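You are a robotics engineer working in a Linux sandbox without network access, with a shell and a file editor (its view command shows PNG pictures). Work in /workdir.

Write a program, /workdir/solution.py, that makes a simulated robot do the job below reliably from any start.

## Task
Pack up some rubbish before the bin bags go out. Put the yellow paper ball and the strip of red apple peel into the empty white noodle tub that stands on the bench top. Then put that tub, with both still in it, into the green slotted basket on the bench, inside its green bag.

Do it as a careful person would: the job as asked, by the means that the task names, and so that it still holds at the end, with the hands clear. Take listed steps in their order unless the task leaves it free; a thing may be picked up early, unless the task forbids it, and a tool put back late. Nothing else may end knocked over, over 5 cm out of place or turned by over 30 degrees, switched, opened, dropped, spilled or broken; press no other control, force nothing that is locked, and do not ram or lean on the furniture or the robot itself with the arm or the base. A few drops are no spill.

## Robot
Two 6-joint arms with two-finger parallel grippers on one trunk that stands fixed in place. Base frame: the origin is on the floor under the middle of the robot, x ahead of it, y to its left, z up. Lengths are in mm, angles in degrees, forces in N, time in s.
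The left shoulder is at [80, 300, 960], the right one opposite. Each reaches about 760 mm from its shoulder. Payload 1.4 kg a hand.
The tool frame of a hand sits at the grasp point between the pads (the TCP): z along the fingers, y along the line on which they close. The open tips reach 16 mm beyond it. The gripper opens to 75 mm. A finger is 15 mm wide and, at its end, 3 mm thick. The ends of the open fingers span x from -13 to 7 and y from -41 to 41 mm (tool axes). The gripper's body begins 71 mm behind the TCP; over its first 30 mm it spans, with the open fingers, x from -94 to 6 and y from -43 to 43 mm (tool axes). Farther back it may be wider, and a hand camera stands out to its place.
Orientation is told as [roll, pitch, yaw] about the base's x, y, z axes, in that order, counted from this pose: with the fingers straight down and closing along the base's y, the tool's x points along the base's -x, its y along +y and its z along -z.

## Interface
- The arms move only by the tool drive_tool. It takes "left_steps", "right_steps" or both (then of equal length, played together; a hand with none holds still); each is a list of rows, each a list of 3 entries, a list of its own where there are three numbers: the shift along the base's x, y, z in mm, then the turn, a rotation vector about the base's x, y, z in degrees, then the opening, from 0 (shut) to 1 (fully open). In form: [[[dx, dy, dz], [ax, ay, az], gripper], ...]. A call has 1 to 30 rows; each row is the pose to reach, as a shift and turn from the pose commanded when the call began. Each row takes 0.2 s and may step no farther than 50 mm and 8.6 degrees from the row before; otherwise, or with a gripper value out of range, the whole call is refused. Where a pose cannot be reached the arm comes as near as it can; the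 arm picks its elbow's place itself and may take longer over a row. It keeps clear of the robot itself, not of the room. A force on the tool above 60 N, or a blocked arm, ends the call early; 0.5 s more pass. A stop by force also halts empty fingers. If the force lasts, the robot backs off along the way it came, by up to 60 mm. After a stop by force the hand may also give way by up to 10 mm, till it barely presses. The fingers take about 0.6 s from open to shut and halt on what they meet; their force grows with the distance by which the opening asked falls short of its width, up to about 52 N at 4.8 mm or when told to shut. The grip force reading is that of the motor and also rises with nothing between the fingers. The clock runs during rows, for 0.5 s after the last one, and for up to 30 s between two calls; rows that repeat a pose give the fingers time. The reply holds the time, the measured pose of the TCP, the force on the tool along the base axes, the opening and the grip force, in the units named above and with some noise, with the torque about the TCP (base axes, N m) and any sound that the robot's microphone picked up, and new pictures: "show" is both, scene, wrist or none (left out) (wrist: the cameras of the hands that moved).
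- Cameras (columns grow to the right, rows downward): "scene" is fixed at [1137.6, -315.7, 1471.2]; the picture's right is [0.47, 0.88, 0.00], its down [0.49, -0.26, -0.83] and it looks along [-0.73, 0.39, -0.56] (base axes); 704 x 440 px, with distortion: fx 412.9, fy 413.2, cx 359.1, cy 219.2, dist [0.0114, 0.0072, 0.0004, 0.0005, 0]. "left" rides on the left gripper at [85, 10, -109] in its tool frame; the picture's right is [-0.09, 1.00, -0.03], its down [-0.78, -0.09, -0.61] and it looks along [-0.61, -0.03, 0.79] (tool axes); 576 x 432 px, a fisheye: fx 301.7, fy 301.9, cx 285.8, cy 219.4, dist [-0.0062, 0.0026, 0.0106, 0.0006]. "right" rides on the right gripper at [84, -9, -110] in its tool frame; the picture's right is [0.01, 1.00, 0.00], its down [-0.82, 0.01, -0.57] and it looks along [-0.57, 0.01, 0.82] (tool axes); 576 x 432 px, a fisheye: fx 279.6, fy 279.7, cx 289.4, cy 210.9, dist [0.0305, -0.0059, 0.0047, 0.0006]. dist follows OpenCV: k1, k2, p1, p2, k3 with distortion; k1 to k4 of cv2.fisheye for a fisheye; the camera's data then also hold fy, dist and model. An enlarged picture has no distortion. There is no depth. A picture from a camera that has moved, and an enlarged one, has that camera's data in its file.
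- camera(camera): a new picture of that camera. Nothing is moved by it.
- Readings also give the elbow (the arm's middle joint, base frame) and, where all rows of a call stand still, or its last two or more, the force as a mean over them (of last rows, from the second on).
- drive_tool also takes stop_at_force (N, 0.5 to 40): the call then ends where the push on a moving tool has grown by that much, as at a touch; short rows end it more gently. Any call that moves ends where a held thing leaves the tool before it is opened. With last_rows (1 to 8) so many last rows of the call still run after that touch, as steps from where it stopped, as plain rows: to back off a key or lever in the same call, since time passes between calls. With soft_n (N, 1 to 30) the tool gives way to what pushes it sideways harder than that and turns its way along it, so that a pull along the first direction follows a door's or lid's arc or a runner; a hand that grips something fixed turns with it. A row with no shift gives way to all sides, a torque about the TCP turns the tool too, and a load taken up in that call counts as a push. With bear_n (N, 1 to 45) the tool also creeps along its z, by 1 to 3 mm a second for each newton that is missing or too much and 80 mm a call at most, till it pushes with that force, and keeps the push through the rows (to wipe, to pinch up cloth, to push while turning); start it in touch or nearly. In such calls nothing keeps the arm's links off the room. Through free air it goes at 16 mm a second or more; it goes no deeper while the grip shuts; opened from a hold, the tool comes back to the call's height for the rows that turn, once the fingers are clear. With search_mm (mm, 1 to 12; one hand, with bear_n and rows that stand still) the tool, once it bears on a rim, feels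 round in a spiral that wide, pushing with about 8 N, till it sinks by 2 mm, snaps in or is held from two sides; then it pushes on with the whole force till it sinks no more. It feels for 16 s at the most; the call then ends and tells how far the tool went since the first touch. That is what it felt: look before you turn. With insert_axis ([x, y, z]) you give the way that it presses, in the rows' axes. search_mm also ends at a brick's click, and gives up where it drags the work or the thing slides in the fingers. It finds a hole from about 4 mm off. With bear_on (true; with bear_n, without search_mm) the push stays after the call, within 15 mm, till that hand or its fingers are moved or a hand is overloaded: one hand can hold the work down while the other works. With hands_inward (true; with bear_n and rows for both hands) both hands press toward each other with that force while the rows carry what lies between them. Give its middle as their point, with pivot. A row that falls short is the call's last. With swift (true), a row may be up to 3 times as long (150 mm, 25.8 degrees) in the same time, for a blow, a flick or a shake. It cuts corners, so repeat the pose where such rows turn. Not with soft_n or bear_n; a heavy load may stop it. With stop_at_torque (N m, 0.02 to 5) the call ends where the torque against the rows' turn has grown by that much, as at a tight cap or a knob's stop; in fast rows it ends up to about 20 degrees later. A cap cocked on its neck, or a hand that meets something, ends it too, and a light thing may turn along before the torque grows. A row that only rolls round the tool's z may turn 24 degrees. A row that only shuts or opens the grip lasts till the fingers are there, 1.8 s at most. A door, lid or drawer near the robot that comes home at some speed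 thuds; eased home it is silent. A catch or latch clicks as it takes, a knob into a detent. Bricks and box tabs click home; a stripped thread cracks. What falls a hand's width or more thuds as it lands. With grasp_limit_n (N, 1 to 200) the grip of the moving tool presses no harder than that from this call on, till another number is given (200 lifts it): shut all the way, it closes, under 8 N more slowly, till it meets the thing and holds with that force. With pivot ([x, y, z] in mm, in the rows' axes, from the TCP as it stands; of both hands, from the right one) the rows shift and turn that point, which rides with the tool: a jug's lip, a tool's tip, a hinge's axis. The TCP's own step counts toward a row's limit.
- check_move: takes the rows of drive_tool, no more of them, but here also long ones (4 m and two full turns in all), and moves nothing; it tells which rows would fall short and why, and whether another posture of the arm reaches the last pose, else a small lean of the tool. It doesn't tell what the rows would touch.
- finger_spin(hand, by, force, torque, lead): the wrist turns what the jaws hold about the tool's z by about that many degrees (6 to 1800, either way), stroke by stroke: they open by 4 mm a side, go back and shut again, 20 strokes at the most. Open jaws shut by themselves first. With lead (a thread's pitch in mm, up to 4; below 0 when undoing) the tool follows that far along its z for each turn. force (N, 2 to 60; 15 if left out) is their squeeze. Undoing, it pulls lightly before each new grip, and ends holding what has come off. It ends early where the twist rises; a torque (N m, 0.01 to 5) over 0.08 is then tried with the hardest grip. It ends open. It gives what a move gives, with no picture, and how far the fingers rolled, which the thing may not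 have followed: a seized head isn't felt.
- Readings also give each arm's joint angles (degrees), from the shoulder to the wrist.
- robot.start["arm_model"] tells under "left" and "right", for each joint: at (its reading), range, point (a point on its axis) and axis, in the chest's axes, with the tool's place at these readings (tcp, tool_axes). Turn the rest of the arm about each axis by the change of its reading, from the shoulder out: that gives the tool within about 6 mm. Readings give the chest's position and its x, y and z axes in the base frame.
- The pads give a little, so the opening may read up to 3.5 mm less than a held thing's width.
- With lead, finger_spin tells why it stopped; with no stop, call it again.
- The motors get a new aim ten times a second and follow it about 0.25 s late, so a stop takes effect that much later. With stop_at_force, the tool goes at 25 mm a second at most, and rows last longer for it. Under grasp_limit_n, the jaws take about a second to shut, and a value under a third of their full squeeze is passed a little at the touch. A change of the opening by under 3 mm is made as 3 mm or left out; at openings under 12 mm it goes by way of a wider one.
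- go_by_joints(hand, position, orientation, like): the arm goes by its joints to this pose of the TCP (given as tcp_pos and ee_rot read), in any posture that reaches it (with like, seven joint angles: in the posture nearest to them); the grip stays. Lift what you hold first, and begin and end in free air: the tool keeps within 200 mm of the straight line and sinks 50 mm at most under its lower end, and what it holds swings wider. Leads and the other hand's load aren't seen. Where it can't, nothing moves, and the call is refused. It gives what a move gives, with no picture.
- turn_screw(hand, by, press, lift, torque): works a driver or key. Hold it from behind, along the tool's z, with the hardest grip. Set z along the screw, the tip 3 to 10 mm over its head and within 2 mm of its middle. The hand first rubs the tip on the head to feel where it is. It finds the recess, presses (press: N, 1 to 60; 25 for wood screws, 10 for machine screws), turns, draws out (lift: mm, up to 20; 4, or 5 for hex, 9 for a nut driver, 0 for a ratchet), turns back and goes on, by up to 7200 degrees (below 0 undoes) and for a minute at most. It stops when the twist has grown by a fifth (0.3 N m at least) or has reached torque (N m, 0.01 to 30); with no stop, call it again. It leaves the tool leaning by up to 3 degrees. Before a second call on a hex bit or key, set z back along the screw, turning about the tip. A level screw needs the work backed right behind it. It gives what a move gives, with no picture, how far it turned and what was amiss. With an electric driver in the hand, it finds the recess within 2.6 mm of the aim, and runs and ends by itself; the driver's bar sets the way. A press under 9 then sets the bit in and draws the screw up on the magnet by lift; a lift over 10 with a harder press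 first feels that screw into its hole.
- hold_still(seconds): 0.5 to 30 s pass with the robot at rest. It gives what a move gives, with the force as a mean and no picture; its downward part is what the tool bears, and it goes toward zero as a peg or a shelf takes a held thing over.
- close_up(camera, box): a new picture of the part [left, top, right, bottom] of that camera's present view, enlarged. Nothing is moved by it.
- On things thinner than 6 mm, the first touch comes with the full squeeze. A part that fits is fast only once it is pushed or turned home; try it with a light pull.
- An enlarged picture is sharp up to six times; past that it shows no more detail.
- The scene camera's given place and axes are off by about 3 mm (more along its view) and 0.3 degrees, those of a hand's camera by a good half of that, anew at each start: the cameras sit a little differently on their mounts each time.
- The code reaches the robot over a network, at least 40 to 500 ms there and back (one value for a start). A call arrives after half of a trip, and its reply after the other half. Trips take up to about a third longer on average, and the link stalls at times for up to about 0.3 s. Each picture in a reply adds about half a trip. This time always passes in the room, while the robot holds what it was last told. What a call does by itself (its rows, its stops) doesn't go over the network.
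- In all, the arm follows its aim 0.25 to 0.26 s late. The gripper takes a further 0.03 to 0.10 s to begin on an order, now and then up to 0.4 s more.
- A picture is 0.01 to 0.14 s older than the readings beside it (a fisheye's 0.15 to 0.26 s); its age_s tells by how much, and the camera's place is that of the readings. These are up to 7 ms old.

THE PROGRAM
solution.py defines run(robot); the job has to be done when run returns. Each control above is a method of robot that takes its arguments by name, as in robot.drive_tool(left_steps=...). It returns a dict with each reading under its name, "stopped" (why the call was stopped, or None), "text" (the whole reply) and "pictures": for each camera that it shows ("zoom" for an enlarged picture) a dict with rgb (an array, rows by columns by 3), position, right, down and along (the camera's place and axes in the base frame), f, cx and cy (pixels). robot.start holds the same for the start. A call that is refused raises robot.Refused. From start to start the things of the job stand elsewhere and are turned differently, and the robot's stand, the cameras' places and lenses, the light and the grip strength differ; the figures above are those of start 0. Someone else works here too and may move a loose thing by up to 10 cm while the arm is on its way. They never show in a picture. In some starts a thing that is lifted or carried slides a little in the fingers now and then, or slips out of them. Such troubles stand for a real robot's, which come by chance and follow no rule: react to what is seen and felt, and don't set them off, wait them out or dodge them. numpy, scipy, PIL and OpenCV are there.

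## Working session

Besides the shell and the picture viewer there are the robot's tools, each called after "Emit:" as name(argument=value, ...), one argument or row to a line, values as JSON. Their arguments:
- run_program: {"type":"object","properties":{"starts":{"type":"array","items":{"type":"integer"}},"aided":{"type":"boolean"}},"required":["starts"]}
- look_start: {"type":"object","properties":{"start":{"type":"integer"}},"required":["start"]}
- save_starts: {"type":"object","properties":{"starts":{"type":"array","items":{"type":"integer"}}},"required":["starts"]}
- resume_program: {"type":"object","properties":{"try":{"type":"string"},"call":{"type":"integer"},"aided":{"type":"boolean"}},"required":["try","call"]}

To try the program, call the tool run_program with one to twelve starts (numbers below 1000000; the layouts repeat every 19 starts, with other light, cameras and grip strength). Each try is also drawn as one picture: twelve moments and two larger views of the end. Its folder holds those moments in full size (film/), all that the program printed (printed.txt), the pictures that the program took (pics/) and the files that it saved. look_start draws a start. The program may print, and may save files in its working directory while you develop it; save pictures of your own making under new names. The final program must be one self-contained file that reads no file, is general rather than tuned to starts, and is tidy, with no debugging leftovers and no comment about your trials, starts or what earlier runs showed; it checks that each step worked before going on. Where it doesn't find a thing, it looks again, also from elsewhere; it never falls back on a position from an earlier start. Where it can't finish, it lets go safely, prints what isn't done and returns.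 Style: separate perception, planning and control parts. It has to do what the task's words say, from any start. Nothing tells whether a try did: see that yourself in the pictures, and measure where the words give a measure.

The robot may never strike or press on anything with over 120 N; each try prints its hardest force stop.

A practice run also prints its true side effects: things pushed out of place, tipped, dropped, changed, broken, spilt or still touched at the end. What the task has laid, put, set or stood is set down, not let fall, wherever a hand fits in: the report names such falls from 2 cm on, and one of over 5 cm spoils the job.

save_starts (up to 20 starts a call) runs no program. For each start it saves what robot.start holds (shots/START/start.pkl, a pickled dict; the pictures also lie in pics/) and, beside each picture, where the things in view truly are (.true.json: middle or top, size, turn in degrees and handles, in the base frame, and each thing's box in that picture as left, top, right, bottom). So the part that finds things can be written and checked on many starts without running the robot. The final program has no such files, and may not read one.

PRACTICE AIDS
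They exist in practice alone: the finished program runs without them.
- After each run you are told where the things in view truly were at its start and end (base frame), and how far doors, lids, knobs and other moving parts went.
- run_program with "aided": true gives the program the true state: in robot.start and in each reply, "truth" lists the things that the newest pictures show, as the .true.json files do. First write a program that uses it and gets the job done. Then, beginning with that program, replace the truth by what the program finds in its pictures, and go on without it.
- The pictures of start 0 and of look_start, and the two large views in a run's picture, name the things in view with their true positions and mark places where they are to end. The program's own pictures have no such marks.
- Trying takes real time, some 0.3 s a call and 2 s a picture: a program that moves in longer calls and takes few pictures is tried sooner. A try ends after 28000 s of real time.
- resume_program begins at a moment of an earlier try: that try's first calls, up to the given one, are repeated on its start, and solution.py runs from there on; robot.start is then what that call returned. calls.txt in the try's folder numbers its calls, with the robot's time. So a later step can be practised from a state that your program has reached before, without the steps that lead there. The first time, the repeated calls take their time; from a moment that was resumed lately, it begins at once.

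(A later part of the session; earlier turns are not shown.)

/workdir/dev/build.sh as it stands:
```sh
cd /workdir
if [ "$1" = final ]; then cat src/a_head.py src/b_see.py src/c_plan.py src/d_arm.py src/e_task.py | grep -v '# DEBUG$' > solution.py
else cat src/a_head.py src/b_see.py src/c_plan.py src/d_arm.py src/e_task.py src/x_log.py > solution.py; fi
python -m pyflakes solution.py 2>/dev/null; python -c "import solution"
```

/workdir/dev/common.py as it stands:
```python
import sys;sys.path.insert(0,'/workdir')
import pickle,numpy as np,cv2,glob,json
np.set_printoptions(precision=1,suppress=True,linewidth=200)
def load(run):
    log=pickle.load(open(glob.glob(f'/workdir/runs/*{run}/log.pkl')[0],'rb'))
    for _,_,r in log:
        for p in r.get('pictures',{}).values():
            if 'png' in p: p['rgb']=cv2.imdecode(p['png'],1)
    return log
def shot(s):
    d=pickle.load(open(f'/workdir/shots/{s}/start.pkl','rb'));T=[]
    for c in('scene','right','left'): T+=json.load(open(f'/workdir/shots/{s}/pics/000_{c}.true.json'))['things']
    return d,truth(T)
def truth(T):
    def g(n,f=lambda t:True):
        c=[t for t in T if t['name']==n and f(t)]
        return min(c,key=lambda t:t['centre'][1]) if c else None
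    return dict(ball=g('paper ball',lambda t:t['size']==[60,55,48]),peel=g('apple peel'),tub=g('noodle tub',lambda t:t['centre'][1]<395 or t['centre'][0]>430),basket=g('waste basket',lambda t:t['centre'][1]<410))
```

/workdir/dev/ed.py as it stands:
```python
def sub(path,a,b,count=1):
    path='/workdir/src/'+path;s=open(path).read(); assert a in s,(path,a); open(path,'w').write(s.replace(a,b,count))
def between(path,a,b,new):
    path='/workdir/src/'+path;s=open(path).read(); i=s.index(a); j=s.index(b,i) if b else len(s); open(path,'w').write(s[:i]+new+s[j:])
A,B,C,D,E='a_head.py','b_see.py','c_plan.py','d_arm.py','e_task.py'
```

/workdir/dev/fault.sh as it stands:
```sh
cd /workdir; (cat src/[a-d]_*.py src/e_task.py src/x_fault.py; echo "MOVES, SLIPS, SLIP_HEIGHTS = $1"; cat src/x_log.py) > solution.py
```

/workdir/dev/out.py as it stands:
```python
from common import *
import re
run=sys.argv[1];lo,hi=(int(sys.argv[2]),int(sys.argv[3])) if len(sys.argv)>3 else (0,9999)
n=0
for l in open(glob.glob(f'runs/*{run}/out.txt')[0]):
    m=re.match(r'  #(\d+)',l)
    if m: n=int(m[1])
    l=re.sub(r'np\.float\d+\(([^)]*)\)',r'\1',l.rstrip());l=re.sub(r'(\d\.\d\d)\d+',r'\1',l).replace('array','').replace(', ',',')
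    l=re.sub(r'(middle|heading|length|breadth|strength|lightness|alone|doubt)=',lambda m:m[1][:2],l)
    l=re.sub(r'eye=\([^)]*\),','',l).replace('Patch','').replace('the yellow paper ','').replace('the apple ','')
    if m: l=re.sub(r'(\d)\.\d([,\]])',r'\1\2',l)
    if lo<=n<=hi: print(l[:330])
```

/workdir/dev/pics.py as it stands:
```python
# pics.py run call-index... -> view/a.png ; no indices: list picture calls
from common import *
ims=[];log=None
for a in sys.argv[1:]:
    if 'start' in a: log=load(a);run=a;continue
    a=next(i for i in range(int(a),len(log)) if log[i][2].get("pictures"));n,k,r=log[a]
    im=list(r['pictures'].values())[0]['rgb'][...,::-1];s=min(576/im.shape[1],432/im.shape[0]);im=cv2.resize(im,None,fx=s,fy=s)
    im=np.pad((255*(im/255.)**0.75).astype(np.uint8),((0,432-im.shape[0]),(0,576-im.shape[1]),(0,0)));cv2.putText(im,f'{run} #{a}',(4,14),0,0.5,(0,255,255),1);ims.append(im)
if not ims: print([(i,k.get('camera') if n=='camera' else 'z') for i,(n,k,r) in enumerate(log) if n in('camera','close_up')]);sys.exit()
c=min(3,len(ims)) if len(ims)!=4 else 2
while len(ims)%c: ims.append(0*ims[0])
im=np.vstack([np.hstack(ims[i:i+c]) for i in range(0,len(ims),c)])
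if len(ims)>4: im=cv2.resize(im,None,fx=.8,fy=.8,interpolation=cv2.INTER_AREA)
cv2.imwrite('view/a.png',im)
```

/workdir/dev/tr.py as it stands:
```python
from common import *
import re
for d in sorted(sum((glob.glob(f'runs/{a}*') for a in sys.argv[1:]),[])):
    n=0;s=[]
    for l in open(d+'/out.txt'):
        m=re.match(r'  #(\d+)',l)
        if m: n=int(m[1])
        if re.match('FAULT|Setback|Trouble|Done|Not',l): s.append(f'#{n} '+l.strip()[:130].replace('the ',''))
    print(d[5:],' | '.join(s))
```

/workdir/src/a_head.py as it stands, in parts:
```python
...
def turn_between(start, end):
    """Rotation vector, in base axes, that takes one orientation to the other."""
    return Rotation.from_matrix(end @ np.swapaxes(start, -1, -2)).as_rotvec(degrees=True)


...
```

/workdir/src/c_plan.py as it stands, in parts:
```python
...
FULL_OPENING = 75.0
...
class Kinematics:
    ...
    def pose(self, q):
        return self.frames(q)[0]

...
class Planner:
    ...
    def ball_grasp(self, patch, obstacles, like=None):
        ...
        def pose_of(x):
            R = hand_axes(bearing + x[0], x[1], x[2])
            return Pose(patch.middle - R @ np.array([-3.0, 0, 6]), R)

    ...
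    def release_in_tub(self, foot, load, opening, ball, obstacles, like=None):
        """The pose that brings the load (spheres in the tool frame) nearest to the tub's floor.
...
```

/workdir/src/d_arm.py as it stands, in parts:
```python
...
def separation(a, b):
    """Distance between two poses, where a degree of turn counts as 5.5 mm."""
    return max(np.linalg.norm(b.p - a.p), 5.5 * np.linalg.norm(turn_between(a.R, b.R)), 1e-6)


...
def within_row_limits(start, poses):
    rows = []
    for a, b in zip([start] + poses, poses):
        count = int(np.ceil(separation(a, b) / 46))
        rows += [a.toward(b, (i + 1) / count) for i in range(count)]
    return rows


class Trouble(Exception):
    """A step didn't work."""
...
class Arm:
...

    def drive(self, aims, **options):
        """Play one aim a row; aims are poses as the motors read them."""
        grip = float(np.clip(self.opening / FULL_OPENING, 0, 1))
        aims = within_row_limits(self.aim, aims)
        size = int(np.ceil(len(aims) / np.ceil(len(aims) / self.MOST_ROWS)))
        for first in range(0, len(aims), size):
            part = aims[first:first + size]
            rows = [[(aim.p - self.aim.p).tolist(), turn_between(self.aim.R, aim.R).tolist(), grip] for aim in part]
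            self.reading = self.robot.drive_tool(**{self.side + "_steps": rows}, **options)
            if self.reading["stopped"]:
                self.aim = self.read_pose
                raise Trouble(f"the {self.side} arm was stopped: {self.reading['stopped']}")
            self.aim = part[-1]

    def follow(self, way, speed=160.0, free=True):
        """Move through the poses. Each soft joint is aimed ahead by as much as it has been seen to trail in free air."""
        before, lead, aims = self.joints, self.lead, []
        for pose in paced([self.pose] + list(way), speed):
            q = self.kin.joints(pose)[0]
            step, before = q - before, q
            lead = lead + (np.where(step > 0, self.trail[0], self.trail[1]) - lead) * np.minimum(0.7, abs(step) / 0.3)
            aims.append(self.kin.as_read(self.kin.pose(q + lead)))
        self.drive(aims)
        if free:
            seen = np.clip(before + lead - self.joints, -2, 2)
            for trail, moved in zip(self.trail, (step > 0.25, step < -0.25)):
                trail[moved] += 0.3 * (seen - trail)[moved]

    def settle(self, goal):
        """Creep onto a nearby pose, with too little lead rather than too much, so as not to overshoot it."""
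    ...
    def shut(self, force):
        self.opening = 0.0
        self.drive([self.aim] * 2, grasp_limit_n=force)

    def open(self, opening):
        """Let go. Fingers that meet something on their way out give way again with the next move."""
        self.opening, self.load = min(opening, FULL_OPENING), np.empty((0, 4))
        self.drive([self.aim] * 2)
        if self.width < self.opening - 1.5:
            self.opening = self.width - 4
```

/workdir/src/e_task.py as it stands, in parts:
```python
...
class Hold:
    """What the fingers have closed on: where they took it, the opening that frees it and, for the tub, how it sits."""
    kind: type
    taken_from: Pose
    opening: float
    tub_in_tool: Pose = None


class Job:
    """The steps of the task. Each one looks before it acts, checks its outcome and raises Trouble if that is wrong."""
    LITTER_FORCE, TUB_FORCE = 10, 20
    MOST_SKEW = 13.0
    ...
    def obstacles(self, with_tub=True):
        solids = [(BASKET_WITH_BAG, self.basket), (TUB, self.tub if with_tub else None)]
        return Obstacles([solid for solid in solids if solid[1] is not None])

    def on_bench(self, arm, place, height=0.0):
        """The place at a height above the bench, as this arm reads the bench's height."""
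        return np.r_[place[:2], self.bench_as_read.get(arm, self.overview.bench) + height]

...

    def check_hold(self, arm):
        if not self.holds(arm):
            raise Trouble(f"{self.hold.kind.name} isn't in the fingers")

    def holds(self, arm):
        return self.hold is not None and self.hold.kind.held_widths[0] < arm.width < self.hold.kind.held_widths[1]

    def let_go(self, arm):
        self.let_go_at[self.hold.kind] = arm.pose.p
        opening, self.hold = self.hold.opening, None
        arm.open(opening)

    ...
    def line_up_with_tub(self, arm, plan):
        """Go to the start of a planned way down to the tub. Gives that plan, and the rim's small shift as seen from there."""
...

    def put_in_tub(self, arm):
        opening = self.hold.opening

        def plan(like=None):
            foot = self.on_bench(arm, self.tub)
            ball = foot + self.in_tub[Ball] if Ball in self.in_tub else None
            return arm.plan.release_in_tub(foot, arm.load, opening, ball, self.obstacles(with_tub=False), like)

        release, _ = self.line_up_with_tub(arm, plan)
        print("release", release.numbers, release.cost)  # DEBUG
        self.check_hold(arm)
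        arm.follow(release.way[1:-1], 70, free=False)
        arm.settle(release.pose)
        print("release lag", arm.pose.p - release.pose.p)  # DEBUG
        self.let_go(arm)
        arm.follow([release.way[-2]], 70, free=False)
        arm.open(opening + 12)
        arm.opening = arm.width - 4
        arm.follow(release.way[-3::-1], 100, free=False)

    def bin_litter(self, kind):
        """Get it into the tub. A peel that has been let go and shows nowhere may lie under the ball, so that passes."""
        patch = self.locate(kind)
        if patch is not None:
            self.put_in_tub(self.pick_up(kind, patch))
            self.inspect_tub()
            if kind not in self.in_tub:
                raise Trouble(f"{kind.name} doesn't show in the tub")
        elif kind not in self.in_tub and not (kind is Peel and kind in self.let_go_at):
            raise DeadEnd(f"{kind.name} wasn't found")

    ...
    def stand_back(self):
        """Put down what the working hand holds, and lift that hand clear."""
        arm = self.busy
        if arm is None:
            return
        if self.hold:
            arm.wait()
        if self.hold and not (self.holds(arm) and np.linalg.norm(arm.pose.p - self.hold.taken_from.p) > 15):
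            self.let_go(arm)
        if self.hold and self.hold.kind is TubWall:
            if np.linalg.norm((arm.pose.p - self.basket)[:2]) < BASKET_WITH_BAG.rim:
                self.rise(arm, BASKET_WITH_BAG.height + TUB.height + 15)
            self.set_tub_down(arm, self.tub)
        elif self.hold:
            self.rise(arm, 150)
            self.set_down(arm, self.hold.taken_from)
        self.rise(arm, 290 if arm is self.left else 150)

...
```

Emit:
run_program(
  starts=[31,32,39,42,45,48],
  aided=true,
)

```text
start 31: the program ran to its end; ended at 169 s after 97 calls; force stops 0; side effects: none; picture: runs/026_start31/film.png
truly, at the start (base frame, mm): paper ball middle [646.0, -160.0, 791.0], turned -127.0 degrees; noodle tub middle [407.0, 55.0, 810.0], turned -142.0 degrees; apple peel middle [422.0, -84.0, 773.0], turned -147.0 degrees; waste basket middle [471.0, 264.0, 873.0], turned 42.0 degrees; black bin's bag drawstring middle [293.0, 504.0, 936.0]; black bin's bag middle [292.0, 501.0, 913.0]; black waste bin middle [290.0, 506.0, 887.0], turned 42.0 degrees; noodle tub middle [291.0, 498.0, 816.0], turned 83.0 degrees; greasy napkin middle [292.0, 497.0, 807.0], turned 167.0 degrees; green basket's bag drawstring middle [471.0, 273.0, 909.0]; green basket's bag middle [469.0, 265.0, 906.0]; waste basket middle [574.0, 521.0, 873.0], turned 42.0 degrees; paper ball middle [690.0, -65.0, 789.0], turned -25.0 degrees; fresh bag drawstring middle [-27.0, 727.0, 780.0]
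truly, at the end (base frame, mm): paper ball middle [456.0, 253.0, 836.0], turned -33.0 degrees; noodle tub middle [476.0, 258.0, 850.0], turned -109.0 degrees; apple peel middle [472.0, 271.0, 808.0], turned -33.0 degrees; waste basket middle [471.0, 264.0, 873.0], turned 42.0 degrees; black bin's bag drawstring middle [293.0, 504.0, 936.0]; green basket's bag drawstring middle [468.0, 263.0, 921.0]; black bin's bag middle [292.0, 501.0, 913.0]; green basket's bag middle [467.0, 265.0, 893.0]; black waste bin middle [290.0, 506.0, 887.0], turned 42.0 degrees; noodle tub middle [291.0, 498.0, 816.0], turned 83.0 degrees; waste basket middle [574.0, 521.0, 873.0], turned 42.0 degrees
truly, parts that move: spray bottle trigger turns from 0 (shut) to 20 (open) degrees: -0 at the start, -0 to -0 on the way, -0 at the end

start 32: the program ran to its end; ended at 186 s after 112 calls; force stops 0; side effects: none; picture: runs/026_start32/film.png
truly, at the start (base frame, mm): paper ball middle [543.0, 4.0, 792.0], turned -53.0 degrees; noodle tub middle [386.0, 90.0, 810.0], turned 131.0 degrees; apple peel middle [491.0, -142.0, 773.0], turned 52.0 degrees; waste basket middle [426.0, 361.0, 873.0], turned 51.0 degrees; outer folded bag strip middle [597.0, 222.0, 780.0], its own corners [[483.0, 178.0, 768.0], [576.0, 102.0, 768.0], [644.0, 185.0, 768.0], [551.0, 261.0, 768.0]], 37% lying open; bin bag roll middle [610.0, 237.0, 787.0], turned -39.0 degrees; inner folded bag strip middle [609.0, 237.0, 784.0], its own corners [[551.0, 261.0, 768.0], [644.0, 185.0, 768.0], [658.0, 202.0, 769.0], [565.0, 278.0, 769.0]], 15% lying open; green basket's bag middle [424.0, 361.0, 906.0]; green basket's bag drawstring middle [425.0, 370.0, 908.0]; paper ball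 middle [690.0, 66.0, 790.0], turned -17.0 degrees; sponge middle [688.0, 327.0, 784.0]; orange peel middle [741.0, 172.0, 774.0], turned 40.0 degrees; spray bottle middle [659.0, 491.0, 903.0], turned -139.0 degrees; paper cup middle [823.0, 282.0, 824.0], turned 71.0 degrees; spray bottle trigger middle [687.0, 515.0, 993.0], turned to -0.0 degrees (shut 0.0, open 20.0); water bottle middle [837.0, 447.0, 874.0], turned 91.0 degrees
truly, at the end (base frame, mm): paper ball middle [401.0, 351.0, 815.0], turned 45.0 degrees; noodle tub middle [424.0, 361.0, 833.0], turned -157.0 degrees; apple peel middle [414.0, 375.0, 795.0], turned 119.0 degrees; waste basket middle [426.0, 361.0, 873.0], turned 51.0 degrees; green basket's bag drawstring middle [424.0, 368.0, 915.0]; green basket's bag middle [423.0, 361.0, 892.0]; black bin's bag drawstring middle [216.0, 573.0, 937.0]; black bin's bag middle [215.0, 570.0, 913.0]; black waste bin middle [212.0, 574.0, 888.0], turned 51.0 degrees; noodle tub middle [215.0, 567.0, 817.0], turned 91.0 degrees
truly, parts that move: spray bottle trigger turns from 0 (shut) to 20 (open) degrees: -0 at the start, -0 to -0 on the way, -0 at the end

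start 39: the program ran to its end; ended at 219 s after 130 calls; force stops 0; side effects: paper ball is still touched; picture: runs/026_start39/film.png
truly, at the start (base frame, mm): paper ball middle [624.0, -26.0, 790.0], turned -125.0 degrees; noodle tub middle [447.0, 133.0, 809.0], turned -178.0 degrees; apple peel middle [462.0, -55.0, 772.0], turned -40.0 degrees; waste basket middle [550.0, 353.0, 872.0], turned 42.0 degrees; green basket's bag middle [548.0, 354.0, 905.0]; green basket's bag drawstring middle [550.0, 362.0, 908.0]; black bin's bag middle [372.0, 591.0, 912.0]; black waste bin middle [370.0, 596.0, 886.0], turned 42.0 degrees; black bin's bag drawstring middle [373.0, 594.0, 935.0]; outer folded bag strip middle [698.0, 191.0, 778.0], its own corners [[580.0, 164.0, 767.0], [660.0, 75.0, 767.0], [739.0, 147.0, 767.0], [659.0, 236.0, 767.0]], 37% lying open; bin bag roll middle [713.0, 204.0, 785.0], turned -48.0 degrees; inner folded bag strip middle [713.0, 204.0, 783.0], its own corners [[659.0, 236.0, 767.0], [740.0, 147.0, 767.0], [756.0, 162.0, 767.0], [675.0, 251.0, 767.0]], 15% lying open
truly, at the end (base frame, mm): paper ball middle [287.0, -296.0, 1119.0], turned -151.0 degrees; noodle tub middle [448.0, 132.0, 809.0], turned -177.0 degrees; apple peel middle [462.0, -55.0, 772.0], turned -40.0 degrees; waste basket middle [550.0, 353.0, 872.0], turned 42.0 degrees; green basket's bag middle [548.0, 354.0, 905.0]; green basket's bag drawstring middle [550.0, 362.0, 908.0]; black bin's bag drawstring middle [373.0, 594.0, 935.0]; black bin's bag middle [372.0, 591.0, 912.0]; black waste bin middle [370.0, 596.0, 886.0], turned 42.0 degrees
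truly, parts that move: spray bottle trigger turns from 0 (shut) to 20 (open) degrees: -0 at the start, -0 to -0 on the way, -0 at the end

start 42: the program ran to its end; ended at 204 s after 108 calls; force stops 0; side effects: none; picture: runs/026_start42/film.png
truly, at the start (base frame, mm): paper ball middle [627.0, 28.0, 790.0], turned -177.0 degrees; noodle tub middle [406.0, 191.0, 809.0], turned -147.0 degrees; apple peel middle [468.0, -16.0, 772.0], turned 168.0 degrees; waste basket middle [529.0, 376.0, 872.0], turned 46.0 degrees; green basket's bag middle [528.0, 376.0, 905.0]; green basket's bag drawstring middle [529.0, 385.0, 908.0]; black bin's bag middle [335.0, 601.0, 912.0]; black waste bin middle [333.0, 605.0, 886.0], turned 46.0 degrees; black bin's bag drawstring middle [336.0, 604.0, 935.0]; outer folded bag strip middle [689.0, 224.0, 778.0], its own corners [[572.0, 189.0, 767.0], [659.0, 106.0, 767.0], [733.0, 184.0, 767.0], [646.0, 267.0, 767.0]], 37% lying open; bin bag roll middle [703.0, 239.0, 785.0], turned -44.0 degrees; inner folded bag strip middle [702.0, 239.0, 783.0], its own corners [[647.0, 267.0, 767.0], [733.0, 184.0, 767.0], [748.0, 199.0, 768.0], [661.0, 282.0, 768.0]], 15% lying open
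truly, at the end (base frame, mm): paper ball middle [509.0, 385.0, 817.0], turned -126.0 degrees; noodle tub middle [528.0, 378.0, 833.0], turned -116.0 degrees; apple peel middle [551.0, 396.0, 797.0], turned -61.0 degrees; waste basket middle [528.0, 378.0, 872.0], turned 47.0 degrees; green basket's bag drawstring middle [526.0, 386.0, 915.0]; green basket's bag middle [526.0, 379.0, 891.0]; black bin's bag drawstring middle [336.0, 604.0, 935.0]; black bin's bag middle [335.0, 601.0, 912.0]; black waste bin middle [333.0, 605.0, 886.0], turned 46.0 degrees
truly, parts that move: spray bottle trigger turns from 0 (shut) to 20 (open) degrees: -0 at the start, -0 to -0 on the way, -0 at the end

start 45: the program ran to its end; ended at 213 s after 128 calls; force stops 0; side effects: none; picture: runs/026_start45/film.png
truly, at the start (base frame, mm): paper ball middle [639.0, -25.0, 775.0], turned 34.0 degrees; noodle tub middle [484.0, -17.0, 794.0], turned 58.0 degrees; apple peel middle [598.0, -210.0, 757.0], turned -144.0 degrees; waste basket middle [528.0, 300.0, 857.0], turned 49.0 degrees; black bin's bag middle [322.0, 514.0, 897.0]; black waste bin middle [319.0, 518.0, 871.0], turned 49.0 degrees; black bin's bag drawstring middle [322.0, 517.0, 920.0]; green basket's bag middle [526.0, 300.0, 890.0]; green basket's bag drawstring middle [527.0, 309.0, 893.0]; waste basket middle [599.0, 568.0, 857.0], turned 49.0 degrees; outer folded bag strip middle [696.0, 158.0, 763.0], its own corners [[581.0, 116.0, 752.0], [673.0, 38.0, 752.0], [742.0, 119.0, 752.0], [651.0, 197.0, 752.0]], 37% lying open; bin bag roll middle [709.0, 173.0, 770.0], turned -41.0 degrees; inner folded bag strip middle [709.0, 173.0, 768.0], its own corners [[651.0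, 198.0, 752.0], [743.0, 120.0, 752.0], [757.0, 136.0, 753.0], [665.0, 214.0, 753.0]], 15% lying open
truly, at the end (base frame, mm): paper ball middle [515.0, 326.0, 804.0], turned 156.0 degrees; noodle tub middle [521.0, 311.0, 824.0], turned 105.0 degrees; apple peel middle [547.0, 321.0, 782.0], turned -51.0 degrees; waste basket middle [525.0, 310.0, 857.0], turned 50.0 degrees; black bin's bag drawstring middle [322.0, 517.0, 920.0]; black bin's bag middle [322.0, 514.0, 897.0]; black waste bin middle [319.0, 518.0, 871.0], turned 49.0 degrees; green basket's bag drawstring middle [519.0, 319.0, 903.0]; green basket's bag middle [522.0, 311.0, 876.0]
truly, parts that move: spray bottle trigger turns from 0 (shut) to 20 (open) degrees: -0 at the start, -0 to -0 on the way, -0 at the end

start 48: the program ran to its end; ended at 279 s after 173 calls; force stops 0; side effects: none; picture: runs/026_start48/film.png
truly, at the start (base frame, mm): paper ball middle [515.0, -164.0, 778.0], turned -72.0 degrees; noodle tub middle [487.0, 6.0, 797.0], turned 137.0 degrees; apple peel middle [500.0, -230.0, 760.0], turned 98.0 degrees; waste basket middle [526.0, 230.0, 860.0], turned 48.0 degrees; black bin's bag middle [326.0, 450.0, 899.0]; black waste bin middle [324.0, 455.0, 874.0], turned 48.0 degrees; black bin's bag drawstring middle [327.0, 453.0, 923.0]; green basket's bag middle [524.0, 230.0, 893.0]; green basket's bag drawstring middle [525.0, 239.0, 896.0]; waste basket middle [606.0, 495.0, 860.0], turned 48.0 degrees; outer folded bag strip middle [689.0, 82.0, 766.0], its own corners [[573.0, 44.0, 755.0], [661.0, -37.0, 755.0], [734.0, 42.0, 755.0], [645.0, 123.0, 755.0]], 37% lying open; bin bag roll middle [702.0, 97.0, 773.0], turned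 -42.0 degrees; inner folded bag strip middle [702.0, 96.0, 771.0], its own corners [[645.0, 124.0, 755.0], [734.0, 43.0, 755.0], [749.0, 58.0, 756.0], [660.0, 139.0, 756.0]], 15% lying open
truly, at the end (base frame, mm): paper ball middle [531.0, 241.0, 806.0], turned -48.0 degrees; noodle tub middle [529.0, 225.0, 827.0], turned 163.0 degrees; apple peel middle [562.0, 224.0, 786.0], turned -79.0 degrees; waste basket middle [528.0, 226.0, 860.0], turned 45.0 degrees; black bin's bag drawstring middle [327.0, 453.0, 923.0]; black bin's bag middle [326.0, 450.0, 899.0]; black waste bin middle [324.0, 455.0, 874.0], turned 48.0 degrees; green basket's bag drawstring middle [524.0, 229.0, 908.0]; green basket's bag middle [524.0, 227.0, 879.0]
truly, parts that move: spray bottle trigger turns from 0 (shut) to 20 (open) degrees: -0 at the start, -0 to -0 on the way, -0 at the end
```

```bash
cd /workdir; python dev/tr.py 026
```

```text
026_start31 #3 FAULT moved yellow paper ball [ 58.8 -10.9  -0. ] after 1 looks | #33 FAULT moved apple peel [-92.1  -8.8  -0. ] after 0 looks | #63 FAULT moved tub [-69.2  35.   -0. ] after 0 looks | #67 Setback: tub isn't where it was. | #96 Done.
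026_start32 #3 FAULT moved yellow paper ball [-78.3  33.8  -0. ] after 3 looks | #12 Setback: yellow paper ball isn't in fingers. | #38 Setback: right arm was stopped: stopped in row 20 (right hand): held thing left tool; commanded pose is now me | #52 FAULT moved apple peel [30.2 58.2 -0. ] after 2 looks | #86 FAULT moved tub [-68.3 -43.3  -0. ] after 0 looks | #111 Done.
026_start39 #3 FAULT moved yellow paper ball [14.8 94.7 -0. ] after 0 looks | #26 Setback: right arm was stopped: stopped in row 4 (right hand): held thing left tool; commanded pose is now mea | #60 Setback: yellow paper ball wasn't found. | #94 Setback: yellow paper ball wasn't found. | #128 Setback: yellow paper ball wasn't found. | #130 Not done: yellow paper ball wasn't seen in tub; apple peel wasn't seen in tub; tub wasn't seen in basket
026_start42 #3 FAULT moved yellow paper ball [-25.6  72.3  -0. ] after 2 looks | #11 Setback: yellow paper ball isn't where it was. | #38 FAULT moved apple peel [-44.7 -31.2  -0. ] after 0 looks | #59 FAULT moved tub [-52.9  56.5  -0. ] after 0 looks | #74 FAULT moved tub [-29.8  76.2  -0. ] after 0 looks | #78 Setback: tub isn't where it was. | #107 Done.
026_start45 #3 FAULT moved yellow paper ball [41.4 61.6 -0. ] after 3 looks | #12 Setback: yellow paper ball isn't in fingers. | #58 FAULT moved apple peel [38.6 71.3 -0. ] after 2 looks | #68 Setback: apple peel isn't where it was. | #103 FAULT moved tub [-42.8 -51.3  -0. ] after 0 looks | #127 Done.
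026_start48 #3 FAULT moved yellow paper ball [ 41.6 -38.   -0. ] after 3 looks | #12 Setback: yellow paper ball isn't in fingers. | #38 Setback: right arm was stopped: stopped in row 2 (right hand): held thing left tool; commanded pose is now mea | #39 Setback: right arm was stopped: stopped in row 1 (right hand): held thing left tool; commanded pose is now mea | #67 FAULT moved tub [-56.6  69.   -0. ] after 1 looks | #70 Setback: tub isn't where it was. | #108 FAULT moved apple peel [11.2 76.6 -0. ] after 2 looks | #135 FAULT moved tub [66.8 30.2 -0. ] after 0 looks | #172 Done.
```

```bash
cd /workdir; python dev/out.py 026_start39 15 32 | cut -c1-190; echo;  python dev/out.py 026_start48 28 44 | cut -c1-190 | grep -v "^sight\|^grasp\|^in tool"; echo; python dev/out.py 026_start32 28 42 | cut -c1-190| grep -v "^sight\|^grasp\|^in tool"; python dev/pics.py 026_start39 19 23 38 41
```

```text
  #15 t21.0 r n6 d[11,7,-46] p[611,-34,782] r[-0,-32,25] F[-12,-6,1] w75.0 g0.1
sight ball [(mi([616.8,-30.7,778.8]),he-148.61,le51.46,br43.44,hue=78.55,st0.35,li-0.60,al0.62,unevenness=0.44,do0.00)]
in tool [-4.5  0.7  7.8]
  #17 t24.2 r n2 d[0,0,0] p[611,-35,781] r[-0,-32,25] F[-10,-4,0] w45.6 g6.1
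  #18 t26.1 r n6 d[-22,-11,86] p[591,-44,855] r[0,-32,25] F[6,2,-0] w39.9 g6.1
  #19 t29.9 r n12 d[-202,156,100] p[389,112,955] r[-9,-32,32] F[1,1,-0] w39.9 g7.0
sight right [454.5 113.9 758.6] [-1.   3.1 57.2] 0.93
   foot [451.  124.6 757.9] skew [3.1 1.  0. ]
  #21 t33.3 r n7 d[60,4,-68] p[446,117,899] r[-8,-31,33] F[-5,-5,-1] w39.1 g7.3
sight right [449.2 125.5 760.9] [ 1.8 -0.3 57.3] 0.8
   shift [0.9 0.4 3. ]
release [ 17.2  -9.5  43.9 -19.7  33.   -8. ] 12.05
  #23 t36.3 r n8 d[11,2,-79] p[455,119,820] r[-10,-29,33] F[-3,-4,0] w39.1 g8.2
  #24 t37.9 r n4 d[4,1,-19] p[464,121,805] r[-13,-31,34] F[6,6,0] w39.1 g7.5
release lag [0.7 0.8 0.7]
  #25 t43.8 r n2 d[0,0,0] p[463,119,799] r[-13,-31,34] F[0,-0,0] w47.5 g0.0
  #26 t45.6 r n4 d[-8,-2,18] p[454,118,812] r[-11,-28,34] F[-3,-3,-0] w42.8 g4.1 stopped in row 4 (right hand): the held thing left the tool; the commanded pose is now the measured one
Setback: the right arm was stopped: stopped in row 4 (right hand): the held thing left the tool; the commanded pose is now the measured one.
  #27 t48.0 r n8 d[-2,-2,108] p[452,115,908] r[-9,-34,33] F[-1,-2,-2] w42.8 g3.8
  #28 t52.8 r n20 d[-178,-417,197] p[278,-301,1118] r[0,-35,0] F[2,1,3] w42.8 g3.9
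survey [453.3 137.1 766.2] [556.8 358.5 766.2]
locate None

  #30 t39.2 r n17 d[255,289,-211] p[532,-16,911] r[16,13,-58] F[-8,-3,0] w6.9 g0.1
areas 0.0 0.0 0.0
in tub {}
  #32 t43.8 r n16 d[-34,-161,-23] p[494,-170,877] r[0,-14,16] F[11,3,0] w74.6 g0.0
  #34 t46.0 r n6 d[1,-3,-65] p[497,-173,820] r[-0,-14,16] F[-8,-1,-0] w74.6 g0.0
  #36 t48.2 r n6 d[2,5,-47] p[502,-170,778] r[-0,-14,16] F[-0,0,2] w74.6 g0.1
  #38 t52.0 r n2 d[0,0,0] p[501,-171,776] r[-0,-14,16] F[1,1,-0] w35.9 g0.0 stopped in row 2 (right hand): the held thing left the tool; the commanded pose is now the measured one
Setback: the right arm was stopped: stopped in row 2 (right hand): the held thing left the tool; the commanded pose is now the measured one.
  #39 t53.9 r n9 d[1,0,132] p[500,-170,777] r[-0,-14,16] F[5,1,-1] w0.0 g0.1 stopped in row 1 (right hand): the held thing left the tool; the commanded pose is now the measured one
Setback: the right arm was stopped: stopped in row 1 (right hand): the held thing left the tool; the commanded pose is now the measured one.
  #40 t56.4 r n9 d[1,0,132] p[499,-172,897] r[0,-13,16] F[-3,0,-2] w0.0 g0.0
  #41 t59.9 r n14 d[-226,-131,207] p[278,-302,1118] r[-0,-35,-0] F[2,2,3] w0.0 g0.1
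survey [479.6   9.3 752.2] [517.5 232.5 752.2]
locate (mi([ 537.8,-153.9, 776.2]),he158.50,le52.03,br50.77,hue=78.42,st0.44,li-0.15,al1.0,unevenness=0.06,do5.50)

  #28 t40.8 r n27 d[106,437,-186] p[381,133,934] r[-21,15,144] F[-2,-7,-1] w6.0 g0.0
areas 0.0 0.0 0.0
in tub {}
  #30 t46.6 r n23 d[146,-149,-34] p[526,-11,901] r[-0,-24,31] F[0,0,1] w74.8 g0.0
  #32 t48.8 r n7 d[-4,-2,-62] p[524,-12,845] r[0,-21,31] F[0,0,1] w74.8 g0.0
  #34 t50.9 r n6 d[7,5,-49] p[530,-7,793] r[0,-20,31] F[-2,-1,-0] w74.8 g0.0
  #36 t53.3 r n2 d[0,0,0] p[531,-7,791] r[-0,-20,31] F[7,4,0] w51.2 g4.8
  #37 t55.1 r n6 d[-12,-7,90] p[517,-17,863] r[-0,-20,31] F[-0,0,-2] w46.4 g6.4
  #38 t61.3 r n20 d[-101,47,78] p[419,30,953] r[-6,-23,130] F[0,0,0] w29.2 g0.0 stopped in row 20 (right hand): the held thing left the tool; the commanded pose is now the measured one
Setback: the right arm was stopped: stopped in row 20 (right hand): the held thing left the tool; the commanded pose is now the measured one.
  #39 t63.6 r n8 d[0,0,0] p[419,29,952] r[-6,-23,130] F[-7,-5,-1] w5.2 g0.0
  #40 t65.0 r n2 d[0,0,0] p[418,30,953] r[-6,-23,130] F[-4,-3,-1] w56.8 g0.1
  #41 t70.9 r n26 d[-142,-331,163] p[276,-299,1117] r[-0,-35,0] F[1,-0,3] w56.8 g0.1
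survey [391.   89.7 777.6] [430.5 357.8 777.6]
locate None
```

View /workdir/view/a.png

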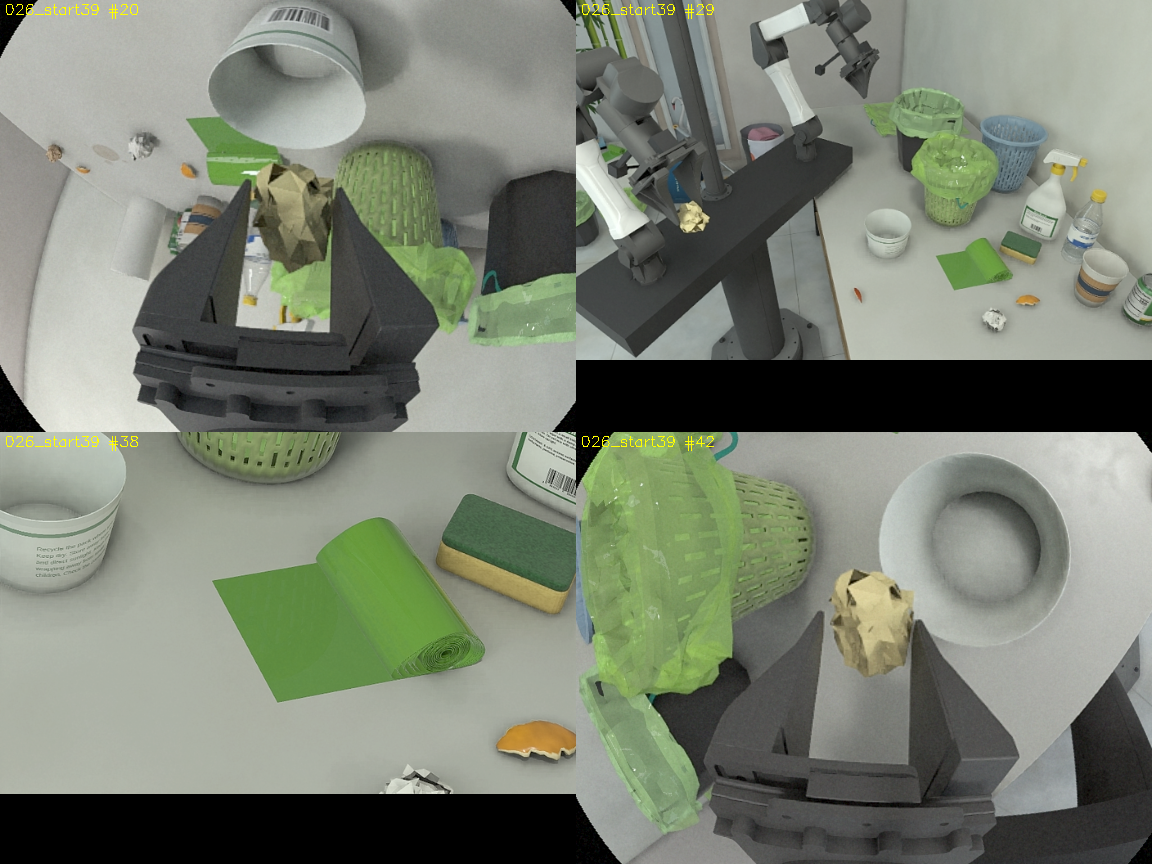

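```bash
cd /workdir/dev; python - <<'X'
from ed import *
between(D,'    def drive(self, aims, **options):','    def follow(','''    def drive(self, aims, **options):
        """Play one aim a row; aims are poses as the motors read them.

        The robot also stops when a thing leaves the fingers. That is no trouble unless the hand was to carry it.
        """
        grip = float(np.clip(self.opening / FULL_OPENING, 0, 1))
        while aims:
            aims = within_row_limits(self.aim, aims)
            part = aims[:int(np.ceil(len(aims) / np.ceil(len(aims) / self.MOST_ROWS)))]
            rows = [[(aim.p - self.aim.p).tolist(), turn_between(self.aim.R, aim.R).tolist(), grip] for aim in part]
            self.reading = self.robot.drive_tool(**{self.side + "_steps": rows}, **options)
            stopped = self.reading["stopped"]
            self.aim = self.read_pose if stopped else part[-1]
            if stopped and (len(self.load) or "left the tool" not in stopped):
                raise Trouble(f"the {self.side} arm was {stopped}")
            aims = aims[1 + np.argmin([separation(self.aim, aim) for aim in part]) if stopped else len(part):]

''')
sub(C,'np.array([-3.0, 0, 6])','np.array([-1.5, 0, 3.5])')
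sub(E,'''    tub_in_tool: Pose = None

''','''    tub_in_tool: Pose = None

    def felt_by(self, arm):
        return self.kind.held_widths[0] < arm.width < self.kind.held_widths[1]

''')
between(E,'    def check_hold(self, arm):','    def let_go','''    def check_hold(self, arm):
        if not self.hold.felt_by(arm):
            raise Trouble(f"{self.hold.kind.name} isn't in the fingers")

''')
sub(E,'self.holds(arm) and','self.hold.felt_by(arm) and')
between(E,'    def put_in_tub(self, arm):','    def bin_litter','''    def put_in_tub(self, arm):
        """Lower the litter into the tub, let go, back out and feel whether the fingers are empty."""
        hold, load = self.hold, arm.load

        def plan(like=None):
            foot = self.on_bench(arm, self.tub)
            ball = foot + self.in_tub[Ball] if Ball in self.in_tub else None
            return arm.plan.release_in_tub(foot, load, hold.opening, ball, self.obstacles(with_tub=False), like)

        release, _ = self.line_up_with_tub(arm, plan)
        print("release", release.numbers, release.cost)  # DEBUG
        self.check_hold(arm)
        arm.follow(release.way[1:-1], 70, free=False)
        arm.settle(release.pose)
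        print("release lag", arm.pose.p - release.pose.p)  # DEBUG
        self.let_go(arm)
        arm.follow([release.way[-2]], 70, free=False)
        arm.open(hold.opening + 12)
        arm.opening = arm.width - 4
        arm.follow(release.way[-3::-1], 100, free=False)
        arm.shut(self.LITTER_FORCE)
        if hold.felt_by(arm):
            self.hold, arm.load = hold, load
            raise Trouble(f"{hold.kind.name} stayed in the fingers")

''')
X
cd ..; grep -n "holds(" src/e_task.py; grep -h "n2 d\[0.0, 0.0, 0.0\]" runs/02[346]*/out.txt | grep -o " w[0-2]\.[0-9] g[0-9.]*" | sort | uniq -c | head -20; grep -ho "stopped in row [0-9]* ([a-z ]*): [^;]*" runs/*/out.txt | sed 's/[0-9.]\+/N/g' | sort | uniq -c; sh dev/fault.sh "True, (), (0,1)"; python -c "import solution"
```

```text
      1  w0.0 g0.0
      2  w0.0 g0.1
      1  w0.0 g1.5
      1  w0.0 g10.8
      1  w0.0 g36.0
      1  w0.0 g36.5
      1  w0.0 g37.0
      2  w0.0 g37.4
      2  w0.0 g37.5
      1  w0.0 g38.6
      2  w0.0 g39.0
      1  w0.0 g39.2
      1  w0.0 g39.7
      1  w0.0 g40.2
      1  w0.0 g40.8
      1  w0.0 g41.0
      1  w0.0 g41.5
      1  w0.0 g42.7
      1  w0.0 g43.1
      1  w0.0 g43.2
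      6 stopped in row N (right hand): the force on the tool passed its limit at N N (the readings are from after the stop)
     73 stopped in row N (right hand): the held thing left the tool
```

```bash
cd /workdir; sh dev/build.sh; python -c "
print([(s,s%19) for s in [31414, 882168, 489240, 814651, 990181, 262150, 681499, 55372, 945662, 165470, 119705, 390853, 492854, 911631, 259550, 400253, 571174, 107927, 602820, 262442, 14751, 767701, 228257, 428977]])"
```

```text
[(31414, 7), (882168, 17), (489240, 9), (814651, 7), (990181, 15), (262150, 7), (681499, 7), (55372, 6), (945662, 13), (165470, 18), (119705, 5), (390853, 4), (492854, 13), (911631, 11), (259550, 10), (400253, 18), (571174, 15), (107927, 7), (602820, 7), (262442, 14), (14751, 7), (767701, 6), (228257, 10), (428977, 14)]
```

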